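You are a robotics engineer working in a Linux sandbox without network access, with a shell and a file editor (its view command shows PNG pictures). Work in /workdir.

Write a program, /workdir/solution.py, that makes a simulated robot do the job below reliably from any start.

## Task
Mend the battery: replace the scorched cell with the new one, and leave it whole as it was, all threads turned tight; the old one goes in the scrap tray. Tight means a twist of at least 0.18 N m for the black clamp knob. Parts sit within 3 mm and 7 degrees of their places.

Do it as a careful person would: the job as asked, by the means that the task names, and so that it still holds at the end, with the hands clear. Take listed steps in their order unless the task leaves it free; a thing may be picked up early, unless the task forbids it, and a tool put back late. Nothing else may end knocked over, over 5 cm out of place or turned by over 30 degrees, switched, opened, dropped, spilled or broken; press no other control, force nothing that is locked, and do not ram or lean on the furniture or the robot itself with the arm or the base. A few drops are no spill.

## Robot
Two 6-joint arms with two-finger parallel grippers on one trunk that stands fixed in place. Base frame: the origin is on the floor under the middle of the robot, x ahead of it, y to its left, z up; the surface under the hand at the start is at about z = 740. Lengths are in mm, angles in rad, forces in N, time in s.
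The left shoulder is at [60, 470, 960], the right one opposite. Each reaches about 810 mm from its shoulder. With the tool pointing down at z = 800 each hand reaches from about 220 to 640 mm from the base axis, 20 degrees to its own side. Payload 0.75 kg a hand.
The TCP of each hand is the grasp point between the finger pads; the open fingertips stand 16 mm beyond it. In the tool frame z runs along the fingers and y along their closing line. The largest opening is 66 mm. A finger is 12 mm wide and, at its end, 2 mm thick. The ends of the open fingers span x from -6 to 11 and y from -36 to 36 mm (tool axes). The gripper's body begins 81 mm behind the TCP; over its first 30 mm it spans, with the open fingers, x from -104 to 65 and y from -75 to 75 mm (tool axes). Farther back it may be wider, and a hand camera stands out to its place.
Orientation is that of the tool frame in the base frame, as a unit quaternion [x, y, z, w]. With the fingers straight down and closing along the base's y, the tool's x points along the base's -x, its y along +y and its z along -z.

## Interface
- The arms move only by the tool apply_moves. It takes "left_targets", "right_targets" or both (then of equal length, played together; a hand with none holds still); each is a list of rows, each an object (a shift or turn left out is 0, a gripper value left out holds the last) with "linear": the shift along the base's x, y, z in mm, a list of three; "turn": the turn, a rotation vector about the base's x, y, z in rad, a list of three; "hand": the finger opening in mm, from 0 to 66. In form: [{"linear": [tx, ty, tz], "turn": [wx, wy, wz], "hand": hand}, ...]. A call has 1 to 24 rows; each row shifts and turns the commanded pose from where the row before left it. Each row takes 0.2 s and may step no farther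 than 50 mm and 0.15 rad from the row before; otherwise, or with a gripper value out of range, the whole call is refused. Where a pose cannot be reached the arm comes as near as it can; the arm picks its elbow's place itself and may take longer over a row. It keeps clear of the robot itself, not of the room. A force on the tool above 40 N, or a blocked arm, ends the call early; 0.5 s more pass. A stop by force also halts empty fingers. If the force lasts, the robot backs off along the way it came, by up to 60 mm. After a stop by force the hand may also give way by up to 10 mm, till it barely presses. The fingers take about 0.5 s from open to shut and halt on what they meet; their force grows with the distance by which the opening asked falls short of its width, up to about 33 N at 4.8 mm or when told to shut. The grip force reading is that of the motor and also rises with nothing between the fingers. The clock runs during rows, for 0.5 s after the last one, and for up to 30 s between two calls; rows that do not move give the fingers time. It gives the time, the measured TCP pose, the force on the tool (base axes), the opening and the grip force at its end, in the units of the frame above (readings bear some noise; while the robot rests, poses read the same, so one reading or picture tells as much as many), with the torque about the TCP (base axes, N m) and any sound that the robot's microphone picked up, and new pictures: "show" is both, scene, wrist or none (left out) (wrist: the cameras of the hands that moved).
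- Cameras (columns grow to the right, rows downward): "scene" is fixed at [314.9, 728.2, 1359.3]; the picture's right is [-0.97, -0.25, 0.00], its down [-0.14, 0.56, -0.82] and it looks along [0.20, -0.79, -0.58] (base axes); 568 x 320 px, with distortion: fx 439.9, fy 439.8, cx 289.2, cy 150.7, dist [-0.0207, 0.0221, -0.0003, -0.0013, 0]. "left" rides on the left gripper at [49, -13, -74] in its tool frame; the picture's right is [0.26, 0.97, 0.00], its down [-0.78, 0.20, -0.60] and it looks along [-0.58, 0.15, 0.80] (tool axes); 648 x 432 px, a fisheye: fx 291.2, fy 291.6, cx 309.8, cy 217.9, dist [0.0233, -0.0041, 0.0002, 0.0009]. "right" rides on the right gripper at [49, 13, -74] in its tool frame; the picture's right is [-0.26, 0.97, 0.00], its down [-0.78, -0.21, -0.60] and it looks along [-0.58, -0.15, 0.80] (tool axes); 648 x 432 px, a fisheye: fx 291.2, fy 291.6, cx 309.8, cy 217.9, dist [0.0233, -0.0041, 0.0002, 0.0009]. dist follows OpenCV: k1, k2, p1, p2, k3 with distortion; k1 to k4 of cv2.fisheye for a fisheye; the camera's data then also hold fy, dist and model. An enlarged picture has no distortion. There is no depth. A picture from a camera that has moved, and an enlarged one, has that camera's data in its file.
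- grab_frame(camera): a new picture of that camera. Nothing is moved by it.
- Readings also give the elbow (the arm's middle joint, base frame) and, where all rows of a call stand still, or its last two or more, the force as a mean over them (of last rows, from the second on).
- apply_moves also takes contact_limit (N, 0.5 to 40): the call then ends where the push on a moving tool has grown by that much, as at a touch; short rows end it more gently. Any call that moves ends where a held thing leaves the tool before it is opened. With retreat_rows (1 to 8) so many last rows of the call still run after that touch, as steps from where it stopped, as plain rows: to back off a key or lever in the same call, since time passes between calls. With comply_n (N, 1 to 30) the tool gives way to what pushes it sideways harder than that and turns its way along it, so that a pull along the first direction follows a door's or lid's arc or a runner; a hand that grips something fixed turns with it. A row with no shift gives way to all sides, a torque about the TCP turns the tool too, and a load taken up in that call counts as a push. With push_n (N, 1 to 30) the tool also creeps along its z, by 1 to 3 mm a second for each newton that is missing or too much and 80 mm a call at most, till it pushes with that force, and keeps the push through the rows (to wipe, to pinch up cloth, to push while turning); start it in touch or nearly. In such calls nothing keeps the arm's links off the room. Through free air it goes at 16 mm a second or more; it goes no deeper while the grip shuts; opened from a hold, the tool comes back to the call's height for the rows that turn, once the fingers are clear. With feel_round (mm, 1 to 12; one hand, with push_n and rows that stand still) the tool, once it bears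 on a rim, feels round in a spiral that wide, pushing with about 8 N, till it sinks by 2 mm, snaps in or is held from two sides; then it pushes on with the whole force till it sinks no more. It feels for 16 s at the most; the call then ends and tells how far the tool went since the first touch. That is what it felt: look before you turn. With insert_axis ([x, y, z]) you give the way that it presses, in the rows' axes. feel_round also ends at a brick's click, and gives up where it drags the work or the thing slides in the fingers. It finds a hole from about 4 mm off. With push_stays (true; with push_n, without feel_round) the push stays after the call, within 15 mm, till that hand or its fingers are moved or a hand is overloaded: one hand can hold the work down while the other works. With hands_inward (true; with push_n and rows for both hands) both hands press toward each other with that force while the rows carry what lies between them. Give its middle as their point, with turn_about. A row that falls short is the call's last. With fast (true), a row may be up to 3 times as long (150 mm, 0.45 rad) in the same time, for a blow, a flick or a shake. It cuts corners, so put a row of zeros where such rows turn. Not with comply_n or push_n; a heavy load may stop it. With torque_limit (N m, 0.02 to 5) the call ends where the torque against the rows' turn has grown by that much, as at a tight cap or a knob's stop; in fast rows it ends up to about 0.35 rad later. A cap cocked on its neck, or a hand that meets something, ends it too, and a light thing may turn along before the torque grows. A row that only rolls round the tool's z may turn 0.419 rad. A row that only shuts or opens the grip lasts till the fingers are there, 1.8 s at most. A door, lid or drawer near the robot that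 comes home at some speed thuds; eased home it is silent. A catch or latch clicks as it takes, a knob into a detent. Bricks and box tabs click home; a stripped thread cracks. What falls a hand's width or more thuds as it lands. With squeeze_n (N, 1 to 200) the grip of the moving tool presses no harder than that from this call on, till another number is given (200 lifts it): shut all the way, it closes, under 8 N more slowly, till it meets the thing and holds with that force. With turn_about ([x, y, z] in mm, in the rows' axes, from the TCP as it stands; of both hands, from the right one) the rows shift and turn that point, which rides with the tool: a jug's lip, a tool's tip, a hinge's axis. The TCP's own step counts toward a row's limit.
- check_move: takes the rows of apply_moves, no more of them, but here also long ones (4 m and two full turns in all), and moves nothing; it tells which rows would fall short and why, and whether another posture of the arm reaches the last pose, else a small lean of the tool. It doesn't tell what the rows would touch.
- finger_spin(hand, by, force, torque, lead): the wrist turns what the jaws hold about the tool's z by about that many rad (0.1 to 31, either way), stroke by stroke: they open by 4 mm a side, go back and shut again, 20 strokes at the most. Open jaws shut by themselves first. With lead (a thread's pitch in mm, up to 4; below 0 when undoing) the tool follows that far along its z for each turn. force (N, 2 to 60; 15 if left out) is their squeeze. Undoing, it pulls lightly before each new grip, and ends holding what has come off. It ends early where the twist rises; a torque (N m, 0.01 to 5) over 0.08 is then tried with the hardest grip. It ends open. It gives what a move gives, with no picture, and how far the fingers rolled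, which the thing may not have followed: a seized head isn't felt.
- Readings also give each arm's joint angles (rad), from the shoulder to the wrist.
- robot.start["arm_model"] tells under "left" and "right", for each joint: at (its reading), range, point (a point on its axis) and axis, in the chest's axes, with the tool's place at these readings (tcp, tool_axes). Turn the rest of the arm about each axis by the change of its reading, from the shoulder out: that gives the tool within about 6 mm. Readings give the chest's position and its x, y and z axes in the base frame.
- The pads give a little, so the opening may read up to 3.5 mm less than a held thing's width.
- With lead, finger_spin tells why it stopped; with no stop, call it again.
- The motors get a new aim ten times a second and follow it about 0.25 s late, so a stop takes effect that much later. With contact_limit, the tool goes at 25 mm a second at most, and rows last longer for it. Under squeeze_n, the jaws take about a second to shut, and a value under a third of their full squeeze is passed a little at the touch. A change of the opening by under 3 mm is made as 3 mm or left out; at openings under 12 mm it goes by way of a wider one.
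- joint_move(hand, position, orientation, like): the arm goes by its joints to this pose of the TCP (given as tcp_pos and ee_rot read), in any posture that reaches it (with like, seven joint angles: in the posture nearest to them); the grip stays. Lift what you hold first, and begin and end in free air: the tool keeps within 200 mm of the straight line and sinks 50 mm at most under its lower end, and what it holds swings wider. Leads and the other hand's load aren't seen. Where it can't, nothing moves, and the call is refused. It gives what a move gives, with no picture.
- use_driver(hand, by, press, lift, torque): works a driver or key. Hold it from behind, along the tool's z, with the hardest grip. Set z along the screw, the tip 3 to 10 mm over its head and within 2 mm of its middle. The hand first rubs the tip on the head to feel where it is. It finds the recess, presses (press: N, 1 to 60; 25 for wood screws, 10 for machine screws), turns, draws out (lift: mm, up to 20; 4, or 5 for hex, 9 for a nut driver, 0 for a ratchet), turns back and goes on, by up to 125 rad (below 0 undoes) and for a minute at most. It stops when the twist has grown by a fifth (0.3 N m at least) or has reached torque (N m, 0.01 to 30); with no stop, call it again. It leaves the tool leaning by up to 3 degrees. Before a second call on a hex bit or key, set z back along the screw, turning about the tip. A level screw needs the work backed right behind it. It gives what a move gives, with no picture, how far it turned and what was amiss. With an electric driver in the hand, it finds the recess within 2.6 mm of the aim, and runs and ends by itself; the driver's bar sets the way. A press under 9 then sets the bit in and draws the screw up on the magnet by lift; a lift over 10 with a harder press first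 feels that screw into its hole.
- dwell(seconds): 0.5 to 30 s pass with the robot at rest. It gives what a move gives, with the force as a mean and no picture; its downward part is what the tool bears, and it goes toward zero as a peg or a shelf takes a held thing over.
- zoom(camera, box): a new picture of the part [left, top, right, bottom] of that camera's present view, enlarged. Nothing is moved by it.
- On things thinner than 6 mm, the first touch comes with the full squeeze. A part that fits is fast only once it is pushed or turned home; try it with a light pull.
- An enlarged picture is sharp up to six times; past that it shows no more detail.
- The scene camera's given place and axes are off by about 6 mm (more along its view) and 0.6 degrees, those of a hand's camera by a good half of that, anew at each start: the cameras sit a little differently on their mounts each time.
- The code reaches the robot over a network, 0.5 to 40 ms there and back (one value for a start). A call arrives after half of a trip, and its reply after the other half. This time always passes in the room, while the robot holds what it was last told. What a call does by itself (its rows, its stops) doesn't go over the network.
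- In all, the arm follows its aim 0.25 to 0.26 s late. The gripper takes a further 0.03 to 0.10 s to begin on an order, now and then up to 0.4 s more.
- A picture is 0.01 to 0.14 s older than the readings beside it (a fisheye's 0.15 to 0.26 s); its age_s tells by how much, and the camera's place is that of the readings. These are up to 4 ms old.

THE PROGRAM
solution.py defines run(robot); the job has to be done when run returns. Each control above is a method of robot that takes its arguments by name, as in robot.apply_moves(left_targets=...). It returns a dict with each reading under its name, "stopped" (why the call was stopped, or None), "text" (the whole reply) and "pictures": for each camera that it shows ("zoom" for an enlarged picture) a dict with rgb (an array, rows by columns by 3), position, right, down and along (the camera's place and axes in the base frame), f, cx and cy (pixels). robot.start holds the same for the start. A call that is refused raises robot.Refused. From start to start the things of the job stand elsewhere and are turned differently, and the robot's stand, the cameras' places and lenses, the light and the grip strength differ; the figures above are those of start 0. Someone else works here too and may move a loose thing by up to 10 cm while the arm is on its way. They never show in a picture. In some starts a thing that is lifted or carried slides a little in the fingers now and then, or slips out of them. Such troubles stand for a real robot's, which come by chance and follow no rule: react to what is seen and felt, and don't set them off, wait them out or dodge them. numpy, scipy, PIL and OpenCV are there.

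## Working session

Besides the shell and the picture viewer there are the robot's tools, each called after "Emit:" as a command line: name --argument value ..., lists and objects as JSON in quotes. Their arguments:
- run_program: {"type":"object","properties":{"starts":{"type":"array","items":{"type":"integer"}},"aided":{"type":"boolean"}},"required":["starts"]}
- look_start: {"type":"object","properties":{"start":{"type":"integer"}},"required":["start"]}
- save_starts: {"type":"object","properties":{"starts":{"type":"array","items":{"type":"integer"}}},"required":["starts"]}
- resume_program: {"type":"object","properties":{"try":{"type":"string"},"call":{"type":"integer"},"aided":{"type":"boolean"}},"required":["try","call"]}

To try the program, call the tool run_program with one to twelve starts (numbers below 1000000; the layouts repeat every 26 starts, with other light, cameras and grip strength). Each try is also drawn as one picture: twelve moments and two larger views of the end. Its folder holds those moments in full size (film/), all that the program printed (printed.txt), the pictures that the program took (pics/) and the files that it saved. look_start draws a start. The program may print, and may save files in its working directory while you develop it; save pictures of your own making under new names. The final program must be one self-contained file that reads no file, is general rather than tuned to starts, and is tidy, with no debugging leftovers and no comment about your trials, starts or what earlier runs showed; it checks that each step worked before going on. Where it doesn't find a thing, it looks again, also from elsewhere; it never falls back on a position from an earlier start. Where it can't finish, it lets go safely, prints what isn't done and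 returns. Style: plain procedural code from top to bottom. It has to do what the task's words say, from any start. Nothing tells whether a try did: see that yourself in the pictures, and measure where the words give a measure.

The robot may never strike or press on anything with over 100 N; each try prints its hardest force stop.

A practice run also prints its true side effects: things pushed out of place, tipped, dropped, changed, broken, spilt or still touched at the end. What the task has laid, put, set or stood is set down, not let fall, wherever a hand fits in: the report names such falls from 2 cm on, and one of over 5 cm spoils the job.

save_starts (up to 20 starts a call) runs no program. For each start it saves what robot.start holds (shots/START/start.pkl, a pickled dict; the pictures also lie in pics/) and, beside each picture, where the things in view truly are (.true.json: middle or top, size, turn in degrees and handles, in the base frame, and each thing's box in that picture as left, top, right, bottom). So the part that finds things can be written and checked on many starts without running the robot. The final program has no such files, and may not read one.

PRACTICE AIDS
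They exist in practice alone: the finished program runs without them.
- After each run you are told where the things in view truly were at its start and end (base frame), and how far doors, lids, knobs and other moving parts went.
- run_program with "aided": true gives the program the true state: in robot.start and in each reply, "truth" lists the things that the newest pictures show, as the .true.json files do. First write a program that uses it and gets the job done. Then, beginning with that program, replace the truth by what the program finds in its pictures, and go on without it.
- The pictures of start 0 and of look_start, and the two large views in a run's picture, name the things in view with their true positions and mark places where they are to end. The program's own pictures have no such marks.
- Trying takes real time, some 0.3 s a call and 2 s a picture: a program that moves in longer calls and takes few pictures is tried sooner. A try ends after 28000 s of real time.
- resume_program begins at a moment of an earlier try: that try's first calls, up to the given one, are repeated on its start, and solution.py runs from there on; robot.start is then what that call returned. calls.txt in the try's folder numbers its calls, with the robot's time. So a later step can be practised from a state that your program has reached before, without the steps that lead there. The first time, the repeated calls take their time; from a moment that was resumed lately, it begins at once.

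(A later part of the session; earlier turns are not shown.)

```bash
cd /workdir && cat dev/p6_find.py
```

```text
# ---------------------------------------------------------------- finding things

def sample(pic, image, points):
    """The values of an image where the picture shows these points, and which of them it does show."""
    seen = carry(inv(pic["pose"]), points)
    pixels = np.clip(project(pic, seen), -1, 10000).round().astype(int)
    cols, rows = np.moveaxis(np.clip(pixels, 0, np.array(image.shape[1::-1]) - 1), -1, 0)
    shown = (seen[..., 2] > 5) & (cols == pixels[..., 0]) & (rows == pixels[..., 1]) & ~pic["blind"][rows, cols]
    return image[rows, cols], shown


def mean_at(pic, image, points):
    """An image's mean over each set of points. It is lowered where less than half of them show."""
    values, shown = sample(pic, image, points)
    return (values * shown).sum(-1) / np.maximum(shown.sum(-1), shown.shape[-1] / 2)


def paints(pic):
    """Which pixels have the colour of the table, and which that of each thing, judged against the table's."""
    if "paints" not in pic:
        logs = np.log(cv2.GaussianBlur(pic["rgb"].astype(np.float32), (0, 0), 1.3) + 4)
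        colours, shown = sample(pic, logs, MAP[STATE["bare"]])
        arm = ARMS[pic["hand"]]
        if shown.sum() > 1000 and pic["pose"][2, 3] > TABLE + 150:
            arm["table colour"] = np.median(colours[shown], 0)
        logs -= arm.get("table colour", np.median(logs[~pic["blind"]], 0))
        light, warm = logs.max(2), logs[..., 0] - logs[..., 2]
        red, green = logs[..., 0] - logs[..., 1], logs[..., 1] - np.maximum(logs[..., 0], logs[..., 2])
        shaded = (np.abs(warm) < 0.12) & (np.abs(green + 0.02) < 0.09) & (light > -2)
        table = shaded & (light > -1.2)
        dark = ~table & (light < -0.45) & (warm > -0.4) & (red < 0.65)
        pic["paints"] = {"table": table, "shaded table": shaded, "tray": red > 0.65, "new cell": green > 0.07,
                         "lid": (warm < -0.5) & (green < -0.15), "old cell": dark & (green < 0.15),
                         "knob": dark & (green < 0.07) & (light < -0.8) | (warm - red > 0.6)}
    return pic["paints"]


def has_colour(pic, name, pose):
    covered = shade(pic, carry(pose, corners(THINGS[name]["shape"]))) & ~pic["blind"]
    return covered.any() and paints(pic)[name][covered].mean() > (0.22 if name == "old cell" else 0.42)


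def likely_poses(pic, name, stances, places):
    """The poses, best first, in which a thing would just fill a patch of its colour."""
    kind, _, _, size, foot, top = THINGS[name]["shape"][0]
    half, paint = np.r_[np.broadcast_to(size, 2), (top - foot) / 2], paints(pic)[name]
    inside = np.array(list(product((-0.8, -0.3, 0.3, 0.8), repeat=3))) * half * (1 if kind == "box" else [0.75, 0.75, 1])
    outside = np.array([way for way in product((-1, -0.5, 0, 0.5, 1), repeat=3) if 1 in np.abs(way)]) * (half + 5)
    found = []
    for stance in stances:
        inner, outer = carry(stance, inside + middle(name)), carry(stance, outside + middle(name))
        near = places[mean_at(pic, paint, places[:, None] + inner[::9]) > 0.3]
        scores = mean_at(pic, paint, near[:, None] + inner) - 0.7 * mean_at(pic, paint, near[:, None] + outer)
        found += [(score, nudged(stance, place)) for score, place in zip(scores, near) if score > 0.31]
    return [pose for _, pose in sorted(found, key=lambda pair: -pair[0])]


def match_patch(pic, name, pose):
    """Shifts and turns a pose on the table until the thing covers its patch of colour. Gives it and how well it does."""
    hull = corners(THINGS[name]["shape"])
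    patch = paints(pic)[name] & shade(pic, carry(pose, 1.6 * hull - 0.6 * hull.mean(0)), 4) & ~pic["blind"]

    def placed(change):
        return nudged(pose, (change[0], change[1], 0), np.radians(change[2]) * UP)

    def mismatch(change):
        covered = shade(pic, carry(placed(change), hull)) & ~pic["blind"]
        return np.count_nonzero(covered ^ patch) / max(np.count_nonzero(covered | patch), 1)

    best = np.zeros(3)
    for size in (9, -4):
        options = {"initial_simplex": best + size * np.eye(4, 3, -1), "xatol": 0.3, "fatol": 1}
        best = minimize(mismatch, best, method="Nelder-Mead", options=options).x
    return placed(best), 1 - mismatch(best)


def box_round(hand, pose, shape, margin):
    """The part of a hand camera's fisheye picture that shows a shape, and so many mm around it."""
    focus, centre, size = ARMS[hand]["lens"]
    seen = carry(inv(tool(hand) @ ARMS[hand]["mount"]) @ pose, corners(shape))
    pixels = focus * unit(seen[:, :2]) * np.arccos(unit(seen)[:, 2:]) + centre
    half = np.clip(np.ptp(pixels, axis=0).max() / 2 + focus * margin / norm(seen.mean(0)), 60, 210)
    middle = np.clip((pixels.min(0) + pixels.max(0)) / 2, half, size - half)
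    return [int(v) for v in (*(middle - half), *(middle + half))]


def lookout(hand, x, y):
    """A high pose from which the table ahead shows above the fingers."""
    return shift(x, y, TABLE + 290) @ pointing(0.4 * outward(hand, shift(x, y, 0)), 20)


def viewpoint(hand, position, aside=0, distance=90, height=140):
    """A pose from which a position on the table shows well, seen from so many degrees aside of the arm's line."""
    yaw = outward(hand, frame(p=position)) + aside
    distance = max(distance, norm((position - ARMS[hand]["shoulder"])[:2]) - 600)
    return shift(*(position - distance * ahead(yaw))[:2], TABLE + height) @ pointing(yaw, 15)


def adjust(hand, pin):
    """Works out from a hand's sightings how far each joint's reading is off, and where the battery stands.

    With pin, that place is noted for the battery; otherwise the arm's own base is shifted to agree.
    """
    arm = ARMS[hand]
    doubt = np.r_[np.radians([0.1, 0.3, 0.5, 4, 4, 4]), 300, 300, 30]
    readings, seen = zip(*[(reading, inv(arm["mount"] @ T)) for reading, T in arm["sightings"]])

    def battery(guess):
        return nudged(STATE["battery"], (*guess[6:8], 0), guess[8] * UP)

    def misfit(guess):
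        misses = [np.concatenate(between(bent(hand, R, guess[:6]), battery(guess) @ T)) for R, T in zip(readings, seen)]
        return np.r_[np.ravel(misses / np.array([1, 1, 1.5, 0.005, 0.005, 0.005])), guess / doubt]

    best = least_squares(misfit, np.zeros(9), x_scale="jac").x
    arm.update(offsets=best[:6], base=np.eye(4) if pin else STATE["battery"] @ inv(battery(best)))
    STATE["battery"] = arm["base"] @ battery(best)
    correct(hand, STATE["battery"] @ seen[-1])
    for name, thing in THINGS.items():
        if thing["seat"]:
            seat(name, *thing["seat"])


def take_bearings(hand, pin=False, yaws=(-8, 0, 8)):
    """Corrects the arm's readings by a view of the battery from afar. Tells whether it was seen."""
    shape = battery_shape()
    pic = look(hand, box_round(hand, at(0, 0, 0), shape, 35))
    T, _ = best_fit(pic, shape, [inv(pic["pose"]) @ at(0, 0, 0, yaw) for yaw in yaws], 30, (20, 4, 6))
    T, share = fit(pic, shape, T, 5, (15, 3, 3))
    if share < 0.68 or sample(pic, pic["blind"], carry(pic["pose"] @ T, corners(shape)))[1].mean() < 0.6:
        return False
    ARMS[hand]["sightings"].append((read_pose(hand), T))
    adjust(hand, pin)
    return True


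def spot_battery(hand):
    """Looks for the battery from where the hand is, by its blue lid."""
    stances = [shift(0, 0, LID_SEAT) @ turn("z", yaw) for yaw in range(-45, 45, 15)]
    for lid in candidates(snap(hand, WIDE), "lid", stances, MAP.reshape(-1, 3)):
        STATE["battery"] = shift(*lid[:2, 3], TABLE)
        if take_bearings(hand, True, range(-90, 90, 15)):
            return True
    return False


def find_battery(first):
    for hand in (other_hand(first), first):
        calibrate(hand)
        park(hand)
    for x, y in ((320, 150), (320, 0), (220, 150), (400, 120), (300, 420)):
        for hand in (first, other_hand(first)):
            sweep(hand, [lookout(hand, x, y * side_of(hand))], 35)
            calibrate(hand)
            if spot_battery(hand):
                return
    raise RuntimeError("the battery is nowhere to be seen")


def survey_views(hand):
    x, y, _ = at(0, 0, 0)[:3, 3]
    return [lookout(hand, x - 170, y + aside * side_of(hand)) for aside in (150, 20, -100)]


def learn_arm(hand, pin=False):
    """Takes bearings on the battery from several sides, unless that has been done."""
    arm = ARMS[hand]
    views = survey_views(hand) + [viewpoint(hand, at(0, 0, 0)[:3, 3], aside, 70, 230) for aside in (0, 40, -40)]
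    for view in views:
        if len(arm["sightings"]) < 3 + pin or not arm["calibrated"]:
            travel(hand, view, 66)
            calibrate(hand)
            take_bearings(hand, pin)
    if not (arm["sightings"] and arm["calibrated"]):
        raise RuntimeError(f"the {hand} hand's camera can't take its bearings")


def overview(hand, sought=None):
    """A wide picture in which the battery and the known things are masked, but for the one that is sought."""
    pic, battery = look(hand, WIDE), battery_shape()
    solids = [(at(0, 0, 0), battery[1:])] + [(at(0, 0, 0), battery[:1])] * (sought in (None, "tray"))
    solids += [(thing["pose"], thing["shape"]) for name, thing in THINGS.items()
               if thing["pose"] is not None and not (sought and name in (sought, "tray"))]
    for pose, shape in solids:
        pic["blind"] = pic["blind"] | shade(pic, carry(pose, corners(shape)), 6)
    return pic


def candidates(pic, name, stances, places):
    """The few likeliest poses in a wide picture that are apart from one another and have table or tray round them."""
    size = np.abs(corners(THINGS[name]["shape"]) - middle(name)).max()
    around = np.array([ahead(a) * (1.4 * size + r) for a in range(0, 360, 15) for r in (10, 25, 40)])
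    ground, chosen = paints(pic)["table"] | paints(pic)["tray"], []
    for pose in likely_poses(pic, name, stances, places):
        centre = carry(pose, middle(name))
        if all(norm(centre - carry(other, middle(name))) > 2 * size for other in chosen):
            if mean_at(pic, ground, centre + around) > 0.3 + 2 * mean_at(pic, paints(pic)[name], centre + around):
                chosen.append(pose)
    return chosen[:3]


def spot_tray(hand):
    pic, last = overview(hand, "tray"), THINGS["tray"]["pose"]
    places = MAP[norm(MAP - at(0, 0, 0)[:3, 3], axis=2) < 420]
    for pose in candidates(pic, "tray", [turn("z", yaw) for yaw in range(0, 180, 15)], places):
        guesses = [pose @ turn("z", yaw) for yaw in range(0, 180, 45)] + [last] * (last is not None)
        pose, share = max((match_patch(pic, "tray", guess) for guess in guesses), key=itemgetter(1))
        if share > 0.8:
            THINGS["tray"]["pose"] = pose
            return True
    return False


def right_way_round(pic, name, T):
    """Tells a thing's ends apart by the marks on one of them. Gives None where neither end faces the camera.

    From too far to see the marks, the thing is taken to be the right way up until it is seen from nearer.
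    """
    poses = [T, about_middle(name, T, turn("y", 180))]
    if name not in MARKS or norm(T[:3, 3]) > 330:
        return poses[int(lean(pic["pose"] @ T) > 120)]
    marks, limit = MARKS[name]
    for this, other in (poses, poses[::-1]):
        to_eye = unit(inv(this)[:3, 3] - marks[0][4] * UP)
        if to_eye[2] * np.sign(marks[0][4] - middle(name)[2]) > (0.6 if name == "lid" else 0.25):
            this, _ = settle(pic, THINGS[name]["shape"], this, this, (1, 1, 0.01), 0.8)
            return this if settle(pic, marks, this, this, (0.2, 0.2, 0.2), 0.8)[1] > limit else other
    return None


def sight(pic, name, reach, doubt):
    """Measures a thing near where it is thought to be. Tells whether it is there, and the same way round."""
    thing = THINGS[name]
    T, share = fit(pic, thing["shape"], inv(pic["pose"]) @ thing["pose"], reach,
                   (doubt, 0.7 if lean(thing["pose"]) < 1 else 4, 5 if name == "lid" else 0.01))
    if share < 0.6 or not has_colour(pic, name, pic["pose"] @ T):
        return False
    marked = right_way_round(pic, name, T)
    if marked is not None and marked[:3, 2] @ T[:3, 2] < 0:
        return False
    thing["pose"] = levelled(name, pic["pose"] @ T)
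    return True


def recognise(pic, name, position):
    """Measures a thing that stands, lies or leans near a position. Tells whether it is there."""
    shape = THINGS[name]["shape"]
    places = position + np.array(list(product(range(-21, 22, 3), range(-21, 22, 3), [0])))
    for pitches, doubt in (([0], 2), ([90], 6), ([12, 25, 45, 65, 78], 12)):
        stances = [resting(name, yaw, pitch) for pitch in pitches
                   for yaw in range(0, {0: 90 if name == "lid" else 1, 90: 180}.get(pitch, 360), 10)]
        guesses = {}
        for pose in likely_poses(pic, name, stances, places):
            guesses.setdefault(pose[:3, :3].tobytes(), pose)
        guesses = [inv(pic["pose"]) @ match_patch(pic, name, pose)[0] for pose in list(guesses.values())[:doubt]]
        if not guesses:
            continue
        doubts = (12, doubt, 6 if name == "lid" else 0.01)
        T, share = best_fit(pic, shape[:1], guesses, 10, doubts)
        T = right_way_round(pic, name, T) if share > 0.6 else None
        if T is None:
            continue
        T, share = fit(pic, shape, T, 2, doubts)
        pose, eye = levelled(name, pic["pose"] @ T), pic["pose"][:3, 3]
        height = lowest(name, pose) - TABLE
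        on_battery = norm((carry(pose, middle(name)) - at(0, 0, 0)[:3, 3])[:2]) < 32
        if share > 0.78 and -10 < height < (100 if on_battery else 32) and has_colour(pic, name, pose):
            sink = height / (eye[2] - TABLE) if height < 8 else 0
            THINGS[name]["pose"] = nudged(pose, sink * (pose[:3, 3] - eye))
            return True
    return False


def spot(hand, name):
    """Looks for a thing on the table and on top of the battery in a wide picture, and makes sure in an enlarged one."""
    if name == "tray":
        return spot_tray(hand)
    off = norm(MAP - at(0, 0, 0)[:3, 3], axis=2)
    stances = [resting(name, yaw, pitch) for pitch in (0, 90) for yaw in range(0, 90 + pitch, 15)]
    poses = candidates(overview(hand, name), name, stances, MAP[off < 420])
    if name == ("knob" if THINGS["lid"]["seat"] else "lid"):
        poses += likely_poses(look(hand, WIDE), name, stances[:6], MAP[off < 35] + KNOB_SEAT * UP)[:1]
    for pose in poses:
        pic = look(hand, box_round(hand, pose, THINGS[name]["shape"], 28))
        if recognise(pic, name, np.r_[carry(pose, middle(name))[:2], lowest(name, pose)]):
            return True
    return False


def survey(hand):
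    """Finds the loose things, and maps where the table is bare and how high the rest may be.

    Behind the battery, what isn't table may rise as steeply as the leaflets do; the other things are low.
    """
    learn_arm(hand, pin=True)
    missing = [name for name in ("new cell", "tray") if THINGS[name]["pose"] is None]
    bare, seen = np.zeros((2, *MAP.shape[:2]), bool)
    for view in survey_views(hand)[::-1]:
        travel(hand, view)
        missing = [name for name in missing if not spot(hand, name)]
        pic = overview(hand)
        table, shown = sample(pic, paints(pic)["table"], MAP)
        bare, seen = bare | (table & shown), seen | shown
    behind = np.maximum(MAP[..., 0] - at(0, 0, 0)[0, 3] - 70, 0)
    bare &= ~np.logical_or.accumulate(seen & ~bare & (behind > 45))
    depth = cv2.distanceTransform((~bare).astype(np.uint8), cv2.DIST_L2, 5) * SQUARE
    STATE["clutter"] = np.minimum(2 * depth + 10, 45 + 3 * behind) * (seen & ~bare)
    STATE["bare"] = bare


def find(hand, name):
    """Looks for a loose thing where it was last seen, from several sides, and then all round the battery."""
    centre, last = at(0, 0, 0)[:3, 3], THINGS[name]["pose"]
    for h in (hand, other_hand(hand)):
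        views = [] if last is None else [viewpoint(h, last[:3, 3], aside, 70, 165) for aside in (0, 50, -50, 95, -95)]
        views += [lookout(h, centre[0] + x, centre[1] + y * side_of(h))
                  for x, y in ((-170, 0), (-170, 200), (-40, 200), (-40, 0), (-100, -150), (-260, -100), (-260, 100))]
        learn_arm(h)
        for view in views:
            if awkward(h, within_reach(h, view)) < 1:
                travel(h, view @ ARMS[h]["grip"], None if ARMS[h]["holds"] else 66)
                if spot(h, name):
                    return
    raise RuntimeError(f"the {name} is nowhere to be seen")


def green_tops(pic):
    """For each socket, the share of the rim of the cell in it that is green."""
    rims = np.array([[8 * ahead(a) + (x, y, CELL_SEAT + 63.8) for a in range(0, 360, 5)] for x, y in SOCKETS])
    return 1 - mean_at(pic, ~paints(pic)["new cell"], carry(at(0, 0, 0), rims))


def find_scorched(hand):
    for aside in (30, 0, -30, 60):
        travel(hand, viewpoint(hand, at(0, 0, 0)[:3, 3], aside, 45, 125), 66)
        shares = green_tops(sight_battery(hand))
        worst, second = np.argsort(shares)[:2]
        if shares[second] - shares[worst] > 0.3:
            for name, (x, y) in zip(CELLS, np.roll(SOCKETS, -worst, 0)):
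                seat(name, x, y, CELL_SEAT)
            STATE["socket"] = SOCKETS[worst]
            return
    raise RuntimeError("no cell looks scorched")
```

```bash
cd /workdir && cat dev/p7_take.py dev/p8_job.py
```

```text
# ---------------------------------------------------------------- taking and putting

def height_over(hand, goal):
    return tip(hand)[2, 3] - goal[2, 3]


def rise(hand, height, aside=(0, 0, 0)):
    """Draws the tip up in a straight line."""
    move = height * UP + aside
    goal = within_reach(hand, nudged(tip(hand), move))
    for count in range(5):
        steer(hand, goal, count == 0, 0.4, 5)
        if height_over(hand, goal) > -max(3, move[2] / 5):
            return
    raise RuntimeError(f"the {hand} hand doesn't come free")


def lower(hand, goal, mouth=0.0, deepest=-12.0):
    """Lowers the tip toward a goal until it bears on something, and gives its height over the goal.

    It feels its way round the goal and round the mouth of a guide; inside the guide it lets itself be led.
    """
    stalls = 0
    while stalls < 3 and height_over(hand, goal) > deepest:
        height = height_over(hand, goal)
        step = np.clip(height - (mouth if height > mouth - 3 else 0) - 3, 2.5, 6)
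        aim = above(tip(hand), -step) if mouth and height < mouth - 3 else above(goal, height - step)
        steer(hand, aim, loose=0.3, pace=2)
        stalls = stalls + 1 if height - height_over(hand, goal) < 0.45 * step else 0
        if force(hand)[2] > (4.5 if stalls else 10):
            break
    return height_over(hand, goal)


def close_on(hand, name):
    set_fingers(hand, 0)
    if not -4 < opening(hand) - THINGS[name]["width"] < 1.5:
        raise RuntimeError(f"the fingers don't hold the {name}")


def take(hand, name, pose):
    """Shuts the fingers on a thing at a pose; from now on it rides with the tool."""
    close_on(hand, name)
    grip = inv(tool(hand)) @ pose
    grip[1, 3] = 0
    ARMS[hand].update(holds=name, grip=grip)
    THINGS[name].update(pose=None, seat=None)


def let_go(hand):
    """Takes back the push on what the held thing rests on, so that the hand stays put, and opens."""
    name, pose = ARMS[hand]["holds"], tip(hand)
    play_rows(hand, split(np.r_[np.clip(force(hand)[2] / 2 - 1, 0, 6) * UP, 0, 0, 0], 3))
    ARMS[hand].update(holds=None, grip=np.eye(4))
    THINGS[name]["pose"] = levelled(name, pose, 45)
    set_fingers(hand, THINGS[name]["width"] + 3)
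    set_fingers(hand, THINGS[name]["open"])


def wedge_in(hand, goal):
    """Feels the fingers down round a round thing that lies on its side. Where one is blocked, it rolls the thing clear."""
    for aside in (0, 9, -9):
        go_exactly(hand, above(goal @ shift(0, aside, 0), 28), 1, 3)
        if lower(hand, goal @ shift(0, aside, 0), deepest=1.5) < 4:
            return
        rise(hand, 30 - height_over(hand, goal))
    raise RuntimeError(f"there is no room for the {hand} hand's fingers")


def pick_up(hand, name, pose, hold):
    """Takes a loose thing, with an eye on it all the way. Tells whether it was there."""
    thing = THINGS[name]
    thing["pose"] = pose
    hemmed_in = name != "lid" and abs(lean(pose) - 90) < 45 and crowded(pose @ hold, skyline(8, [name]), thing["open"]) > 1
    travel(hand, pose @ hold @ shift(0, 0, -60), thing["open"])
    for back, reach, doubt in ((36, 25, 10), (12, 6, 3), (0, 5, 2)):
        if not sight(look(hand), name, reach, doubt):
            rise(hand, 30)
            return False
        if hemmed_in and back < 30:
            wedge_in(hand, thing["pose"] @ hold)
            break
        go_exactly(hand, thing["pose"] @ hold @ shift(0, 0, -back), 0.8 + back / 20, 1 + back / 6)
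    take(hand, name, thing["pose"])
    rise(hand, 28 if tip(hand)[2, 3] > TABLE + CELL[0][5] else 15)
    look(hand)
    return True


def set_down(hand, goal):
    """Sets the held thing on what is right below it, and sees that it stays."""
    name = ARMS[hand]["holds"]
    go_exactly(hand, above(goal, 9), 3, 3)
    if lower(hand, goal, deepest=-16) > 11:
        raise RuntimeError(f"the {name} finds no footing")
    let_go(hand)
    rise(hand, 0, -36 * tool(hand)[:3, 2])
    if not sight(look(hand), name, 8, 3):
        raise RuntimeError(f"the {name} doesn't stay as it was put")


def put_aside(hand, taker, tilt=0):
    """Sets the held thing on a place that is seen to be bare, and that the taker can reach."""
    name = ARMS[hand]["holds"]
    for _ in range(5):
        goal = free_spot(hand, taker, tilt)
        travel(hand, above(goal, 80))
        pic = overview(hand)
        table, shown = sample(pic, paints(pic)["shaded table"], MAP)
        taken = shown & ~table & footprint(goal, THINGS[name]["shape"], 18)
        if taken.sum() < 4:
            go_exactly(hand, above(goal, 28), 8, 6, 2)
            look(hand)
            return set_down(hand, goal)
        STATE["bare"] &= ~taken
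        STATE["clutter"][taken] = CELL[0][5]
    raise RuntimeError(f"there is no bare place for the {name}")


def holder_of(name):
    return next((hand for hand in HANDS if ARMS[hand]["holds"] == name), None)


def fetch(name, suits, hand):
    """Gets a loose thing into one of the hands and tilts that suit what comes next. Gives that hand.

    Where none of them can take it as it is, it is first righted or brought to a better place.
    """
    for count in range(8):
        holder = holder_of(name)
        if holder:
            if any(h == holder and abs(tilt - held_tilt(holder)) < 7 for h, tilt in suits):
                return holder
            put_aside(holder, *suits[0])
        if THINGS[name]["pose"] is None:
            find(hand, name)
        hand, pose, hold = plan_grasp(name, suits, hand, min(1 + 0.3 * count, 1.6))
        learn_arm(hand)
        if not pick_up(hand, name, pose, hold):
            find(hand, name)
    raise RuntimeError(f"the {name} can't be got hold of")


def insert(hand, goal, mouth):
    """Lowers the held thing into its place on the battery. It meets its guide at the height mouth over the goal."""
    sight_battery(hand)
    go_exactly(hand, above(goal, mouth + 12), 1.5, 3, 0.8)
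    for attempt in range(9):
        aim = nudged(goal, min(attempt // 2, 1) * (0.6 + 0.12 * attempt) * ahead(140 * attempt))
        sight_battery(hand)
        go_exactly(hand, above(aim, mouth + 4), 0.5, 1.5)
        if lower(hand, aim, mouth, -4) < 3:
            return
        sight_battery(hand)
        if height_over(hand, goal) < 2.5:
            return
        rise(hand, mouth + 12 - height_over(hand, goal))
    raise RuntimeError(f"the {ARMS[hand]['holds']} doesn't go into its place")


def is_seated(hand, name):
    """Whether a thing is seen to sit in its place on the battery; the knob, anywhere on the rod. Notes where it is."""
    place = {"knob": (0, 0, KNOB_SEAT + THREAD / 2), "lid": (0, 0, LID_SEAT)}.get(name) or (*STATE["socket"], CELL_SEAT)
    seat(name, *place)
    if sight(look(hand), name, 8, 4) and sight(sight_battery(hand), name, 5, 2):
        off = (inv(at(*place)) @ THINGS[name]["pose"])[:3, 3]
        if norm(off / ((5, 5, 12) if name == "knob" else 3)) < 1:
            seat(name, *place)
            return True
    THINGS[name]["seat"] = None
    return False


# ---------------------------------------------------------------- the steps of the job

def knob_height(hand):
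    """Sees the knob on the rod, and gives how far it is above its seat."""
    pic = sight_battery(hand)
    if not sight(pic, "knob", 5, 3):
        THINGS["knob"]["seat"] = None
        raise RuntimeError("the knob isn't on the rod")
    x, y, z = (inv(at(0, 0, 0)) @ THINGS["knob"]["pose"])[:3, 3]
    eye = (inv(at(0, 0, z + 12)) @ pic["pose"])[:3, 3]
    height = np.clip(z - 0.7 * eye[2] * np.dot([x, y], eye[:2]) / np.dot(eye[:2], eye[:2]) - KNOB_SEAT, 0, THREAD + 5)
    seat("knob", 0, 0, KNOB_SEAT + height)
    return height


def knob_grasp(hand, wound):
    return standing(THINGS["knob"]["pose"][:3, 3], outward(hand, at(0, 0, 0)) + np.degrees(wound)) @ grasp("knob", 0)


def reach_knob(hand, wound):
    """Brings the open fingers round the knob, with the wrist wound up by so many rad."""
    if not is_at(hand, knob_grasp(hand, wound), 6, 9, 12):
        travel(hand, above(knob_grasp(hand, wound), 42), THINGS["knob"]["open"])
        sight_battery(hand)
        go_exactly(hand, above(knob_grasp(hand, wound), 20), 2, 3)
        knob_height(hand)
    if not is_at(hand, within_reach(hand, knob_grasp(hand, wound)), 1.8, 2.3, 1.5):
        go_exactly(hand, knob_grasp(hand, wound), 0.9, 1.5)


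def stroke(hand, angle, pace=0.41, **options):
    """Grips the knob, turns it, lets go and winds back. Gives whether it was stopped, and the twist read at the end.

    A stop lets the arm sag, so it is propped up again before the fingers open.
    """
    reach_knob(hand, -np.sign(angle) * STROKE / 2)
    close_on(hand, "knob")
    command, before = ARMS[hand]["command"], joints(hand)[6]
    stopped = roll(hand, angle, pace, **options)
    twist = abs(STATE["now"][hand + "_moment"][2])
    if stopped:
        angle = np.sign(angle) * max(abs(joints(hand)[6] - before), 0.01)
        ARMS[hand]["command"] = command @ turn("z", -np.degrees(angle))
        command_anew(hand)
    set_fingers(hand, THINGS["knob"]["open"])
    if height_over(hand, knob_grasp(hand, 0)) < -3.5:
        rise(hand, 4)
    roll(hand, -angle)
    return bool(stopped), twist


def clear_away(hand, name):
    """Sees to it that a thing that has come off stands on the table, clear of the battery."""
    pose = THINGS[name]["pose"]
    if pose is None or lean(pose) > 1 or norm((pose - at(0, 0, 0))[:2, 3]) < 90:
        put_aside(fetch(name, [(hand, 0)], hand), hand)


def lid_level(hand):
    """The height at which the lid is seen, with no correction of the arm."""
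    seen = sight(look(hand), "lid", 8, 5)
    level = THINGS["lid"]["pose"][2, 3]
    seat("lid", 0, 0, LID_SEAT)
    return level if seen else np.nan


def lift_knob(hand):
    """Tries the knob with a short lift. If the battery comes along, it is put back."""
    reach_knob(hand, -STROKE / 2)
    close_on(hand, "knob")
    roll(hand, STROKE / 2)
    pose = standing(THINGS["knob"]["pose"][:3, 3], heading(tool(hand)[:3, 1]) - 90)
    take(hand, "knob", pose)
    before = lid_level(hand)
    rise(hand, 7)
    if lid_level(hand) - before < 2.5:
        sight_battery(hand)
        rise(hand, 15)
    else:
        lower(hand, pose, 20, -2)
        let_go(hand)
        seat("knob", 0, 0, KNOB_SEAT + THREAD)
        roll(hand, -STROKE)


def remove_knob(hand):
    """Unscrews the knob until it has been seen twice at the top of its thread, and has turned often enough."""
    seen_high = 0
    while THINGS["knob"]["seat"]:
        if STATE["strokes"] > 30:
            raise RuntimeError("the knob doesn't come loose")
        stroke(hand, STROKE)
        STATE["strokes"] += 1
        seen_high += knob_height(hand) > THREAD - 0.7 or STATE["strokes"] > 11
        if seen_high > 1 and STATE["strokes"] >= 10:
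            lift_knob(hand)
            seen_high = 0
    clear_away(hand, "knob")


def lid_pose(hand):
    """The lid's place, turned to the side of the battery that suits the arm best."""
    return at(0, 0, LID_SEAT, 90 * round((outward(hand, at(0, 0, 0)) - heading(at(0, 0, 0)[:3, 0])) / 91))


def remove_lid(hand):
    if THINGS["lid"]["seat"]:
        goal = lid_pose(hand) @ grasp("lid", 0)
        travel(hand, above(goal, 45), THINGS["lid"]["open"])
        sight_battery(hand)
        go_exactly(hand, above(goal, 22), 2, 3)
        sight_battery(hand)
        go_exactly(hand, above(goal, 14), 1.2, 2)
        go_exactly(hand, goal, 0.8, 1)
        take(hand, "lid", lid_pose(hand))
        rise(hand, 9)
        sight_battery(hand)
        rise(hand, 28)
    clear_away(hand, "lid")


def corner_way():
    """The direction from the rod to the scorched cell's socket."""
    return unit(at(*STATE["socket"], 0)[:3, 3] - at(0, 0, 0)[:3, 3])


def socket_pose(hand):
    """That socket, turned so that the fingers pass between the other cells."""
    yaw = heading(-corner_way())
    return standing(at(*STATE["socket"], CELL_SEAT)[:3, 3], yaw + 180 * (abs(wrap(yaw - outward(hand, at(0, 0, 0)))) > 125))


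def tray_spot(hand):
    """The place in the tray that is nearest to an arm and well clear of the walls."""
    tray = THINGS["tray"]["pose"]
    room = np.array(TRAY[0][3]) - 27
    return carry(tray, (*np.clip(carry(inv(tray), ARMS[hand]["shoulder"])[:2], -room, room), TRAY_FLOOR))


def tray_grasps():
    """The hands and tilts with which a cell can be stood in the tray, the easiest first."""
    heights, options = skyline(8, ["tray", "old cell"]), []
    for hand, tilt in product(HANDS, range(0, 56, 5)):
        cost, _ = easiest(hand, "old cell", frame(p=tray_spot(hand) + 20 * UP), grasp("old cell", tilt), heights)
        options.append((cost + tilt / 80, hand, tilt))
    return [(hand, tilt) for cost, hand, tilt in sorted(options) if cost <= max(0.9, min(options)[0])]


def remove_cell(hand):
    if "socket" not in STATE:
        find_scorched(hand)
    if THINGS["tray"]["pose"] is None:
        find(hand, "tray")
    if THINGS["old cell"]["seat"]:
        pose = socket_pose(hand)
        tilts = [tilt for h, tilt in tray_grasps()
                 if h == hand and tilt <= 25 and awkward(hand, above(pose, 50) @ grasp("old cell", tilt)) < 0.6]
        goal = pose @ grasp("old cell", tilts[0] if tilts else 0)
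        travel(hand, above(goal, 60), THINGS["old cell"]["open"])
        sight_battery(hand)
        go_exactly(hand, above(goal, 38), 2, 3)
        sight_battery(hand)
        go_exactly(hand, above(goal, 28), 1, 3)
        go_exactly(hand, above(goal, 12), 1, 3)
        go_exactly(hand, goal, 0.7, 1.5)
        take(hand, "old cell", pose)
        rise(hand, 10)
        sight_battery(hand)
        rise(hand, 18)
        rise(hand, 20, 20 * corner_way())


def is_scrapped():
    cell = THINGS["old cell"]["pose"]
    return cell is not None and (np.abs(carry(inv(THINGS["tray"]["pose"]) @ cell, (0, 0, 32))[:2]) < TRAY[0][3]).all()


def scrap_cell(hand):
    remove_cell(hand)
    for _ in range(6):
        if is_scrapped():
            return
        holder = fetch("old cell", tray_grasps(), hand)
        for height in (70, 42):
            position = tray_spot(holder)
            _, goal = easiest(holder, "old cell", frame(p=position), inv(ARMS[holder]["grip"]), skyline(8, ["tray"]))
            travel(holder, above(goal, height))
            look(holder)
            if not spot_tray(holder):
                find(holder, "tray")
                break
            if norm(tray_spot(holder) - position) > height / 3:
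                break
        else:
            goal[:3, 3] = tray_spot(holder)
            go_exactly(holder, above(goal, 34), 5, 5, 2)
            set_down(holder, goal)
    raise RuntimeError("the scorched cell isn't in the tray")


def fit_cell(hand):
    if not THINGS["new cell"]["seat"]:
        fetch("new cell", [(hand, 0)], hand)
        travel(hand, nudged(socket_pose(hand), 50 * UP + 20 * corner_way()))
        insert(hand, socket_pose(hand), CASE_TOP - CELL_SEAT)
        let_go(hand)
        rise(hand, 40, 8 * corner_way())
        if not is_seated(hand, "new cell"):
            raise RuntimeError("the new cell doesn't sit in its socket")


def fit_lid(hand):
    if not THINGS["lid"]["seat"]:
        fetch("lid", [(hand, 0)], hand)
        travel(hand, above(lid_pose(hand), 55))
        insert(hand, lid_pose(hand), ROD_TOP - LID_SEAT)
        let_go(hand)
        rise(hand, 35)
        if not is_seated(hand, "lid"):
            raise RuntimeError("the lid doesn't sit on the cells")


def fit_knob(hand):
    if not THINGS["knob"]["seat"]:
        fetch("knob", [(hand, 0)], hand)
        pose = standing(at(0, 0, KNOB_SEAT + THREAD)[:3, 3], outward(hand, at(0, 0, 0)))
        travel(hand, above(pose, 35))
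        insert(hand, pose, ROD_TOP - KNOB_SEAT - THREAD)
        roll(hand, -STROKE / 2, 0.2)
        let_go(hand)
        seat("knob", 0, 0, KNOB_SEAT + THREAD)
        roll(hand, STROKE)
        knob_height(hand)


def tighten_knob(hand):
    """Runs the knob down until it is felt to bear, then turns on in short strokes and measures the twist.

    The twist of the free strokes is the wrist's own friction, which doesn't count.
    """
    fit_knob(hand)
    free = [0.1]
    for _ in range(20):
        stopped, twist = stroke(hand, -STROKE, 0.3, torque_limit=0.08)
        if knob_height(hand) < THREAD / 2 and stopped:
            break
        if not stopped:
            free.append(twist)
    else:
        raise RuntimeError("the knob doesn't run down its thread")
    twists = []
    for _ in range(8):
        stopped, twist = stroke(hand, -0.4, 0.025, torque_limit=2 * TIGHT)
        knob_height(hand)
        twists.append(2 * TIGHT if stopped else twist - np.median(free))
        if sum(twist > 1.15 * TIGHT for twist in twists) >= 4:
            return
    if max(twists) < TIGHT:
        raise RuntimeError("the knob doesn't get tight")


def check_scrap(hand):
    """Sees that the scorched cell is still in the tray, and otherwise puts it there again."""
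    withdraw(hand)
    find(hand, "tray")
    if not (is_scrapped() and has_colour(look(hand, WIDE), "old cell", THINGS["old cell"]["pose"])):
        find(hand, "old cell")
        scrap_cell(hand)


# ---------------------------------------------------------------- the job, and its mishaps

def withdraw(hand):
    """Takes a hand straight up from what it is near."""
    if not ARMS[hand]["holds"] and opening(hand) < 63:
        set_fingers(hand, min(opening(hand) + 8, 66))
    if tool(hand)[2, 3] < TABLE + 150:
        rise(hand, 40)


def recover(hand, name):
    """Gets the hands clear, and finds the thing in question anew: in its place on the battery, or elsewhere."""
    for h in HANDS:
        withdraw(h)
    if name is None or THINGS[name]["seat"] or THINGS[name]["pose"] is None:
        return
    if norm((THINGS[name]["pose"] - at(0, 0, 0))[:2, 3]) < 40:
        travel(hand, viewpoint(hand, at(0, 0, 0)[:3, 3], 0, 20, 150), 66)
        if is_seated(hand, name):
            return
    find(hand, name)
    if name == "knob" and norm((THINGS[name]["pose"] - at(0, 0, 0))[:2, 3]) < 7:
        seat(name, 0, 0, KNOB_SEAT + THREAD / 2)


def attempt(step, hand, name=None):
    """Does a step that handles a thing, and takes it up again after a mishap. Tells whether it got done."""
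    for count in range(5):
        try:
            if count:
                recover(hand, name)
            step(hand)
            return True
        except (RuntimeError, STATE["robot"].Refused) as mishap:
            print(f"Mishap: {mishap}.")
    return False


def leave(hand):
    """Puts down what a hand still holds, and takes it out of the way."""
    withdraw(hand)
    if ARMS[hand]["holds"]:
        put_aside(hand, hand)
    if not ARMS[hand]["parked"]:
        park(hand)


def set_up(robot):
    STATE.clear()
    STATE.update(robot=robot, now=robot.start, strokes=0, clutter=np.zeros(MAP.shape[:2]),
                 bare=(np.abs(MAP[..., :2] - (400, 100)) < (200, 300)).all(2))
    for hand in HANDS:
        set_up_arm(hand)
    seats = {"lid": (0, 0, LID_SEAT), "knob": (0, 0, KNOB_SEAT)}
    seats.update({name: (x, y, CELL_SEAT) for name, (x, y) in zip(CELLS, SOCKETS)})
    for name, (shape, height, width, gap) in PARTS.items():
        THINGS[name] = {"shape": shape, "grasp": height, "width": width, "open": gap, "pose": None, "seat": seats.get(name)}


def run(robot):
    set_up(robot)
    steps = [(survey, None, "looking the table over"),
             (remove_knob, "knob", "taking the knob off"),
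             (remove_lid, "lid", "taking the lid off"),
             (scrap_cell, "old cell", "putting the scorched cell in the scrap tray"),
             (fit_cell, "new cell", "putting the new cell in"),
             (fit_lid, "lid", "putting the lid on"),
             (tighten_knob, "knob", "screwing the knob tight"),
             (check_scrap, None, "making sure that the scorched cell is still in the tray")]
    if attempt(find_battery, "left"):
        hand = min(HANDS, key=lambda h: norm(at(0, 0, 0)[:3, 3] - ARMS[h]["shoulder"]))
        while steps and attempt(steps[0][0], hand, steps[0][1]):
            steps.pop(0)
    undone = [words for _, _, words in steps]
    for hand in sorted(HANDS, key=lambda h: ARMS[h]["parked"]):
        if not attempt(leave, hand):
            undone.append(f"taking the {hand} hand out of the way")
    print(f"Not done: {'; '.join(undone)}." if undone else "The battery is mended.")
```

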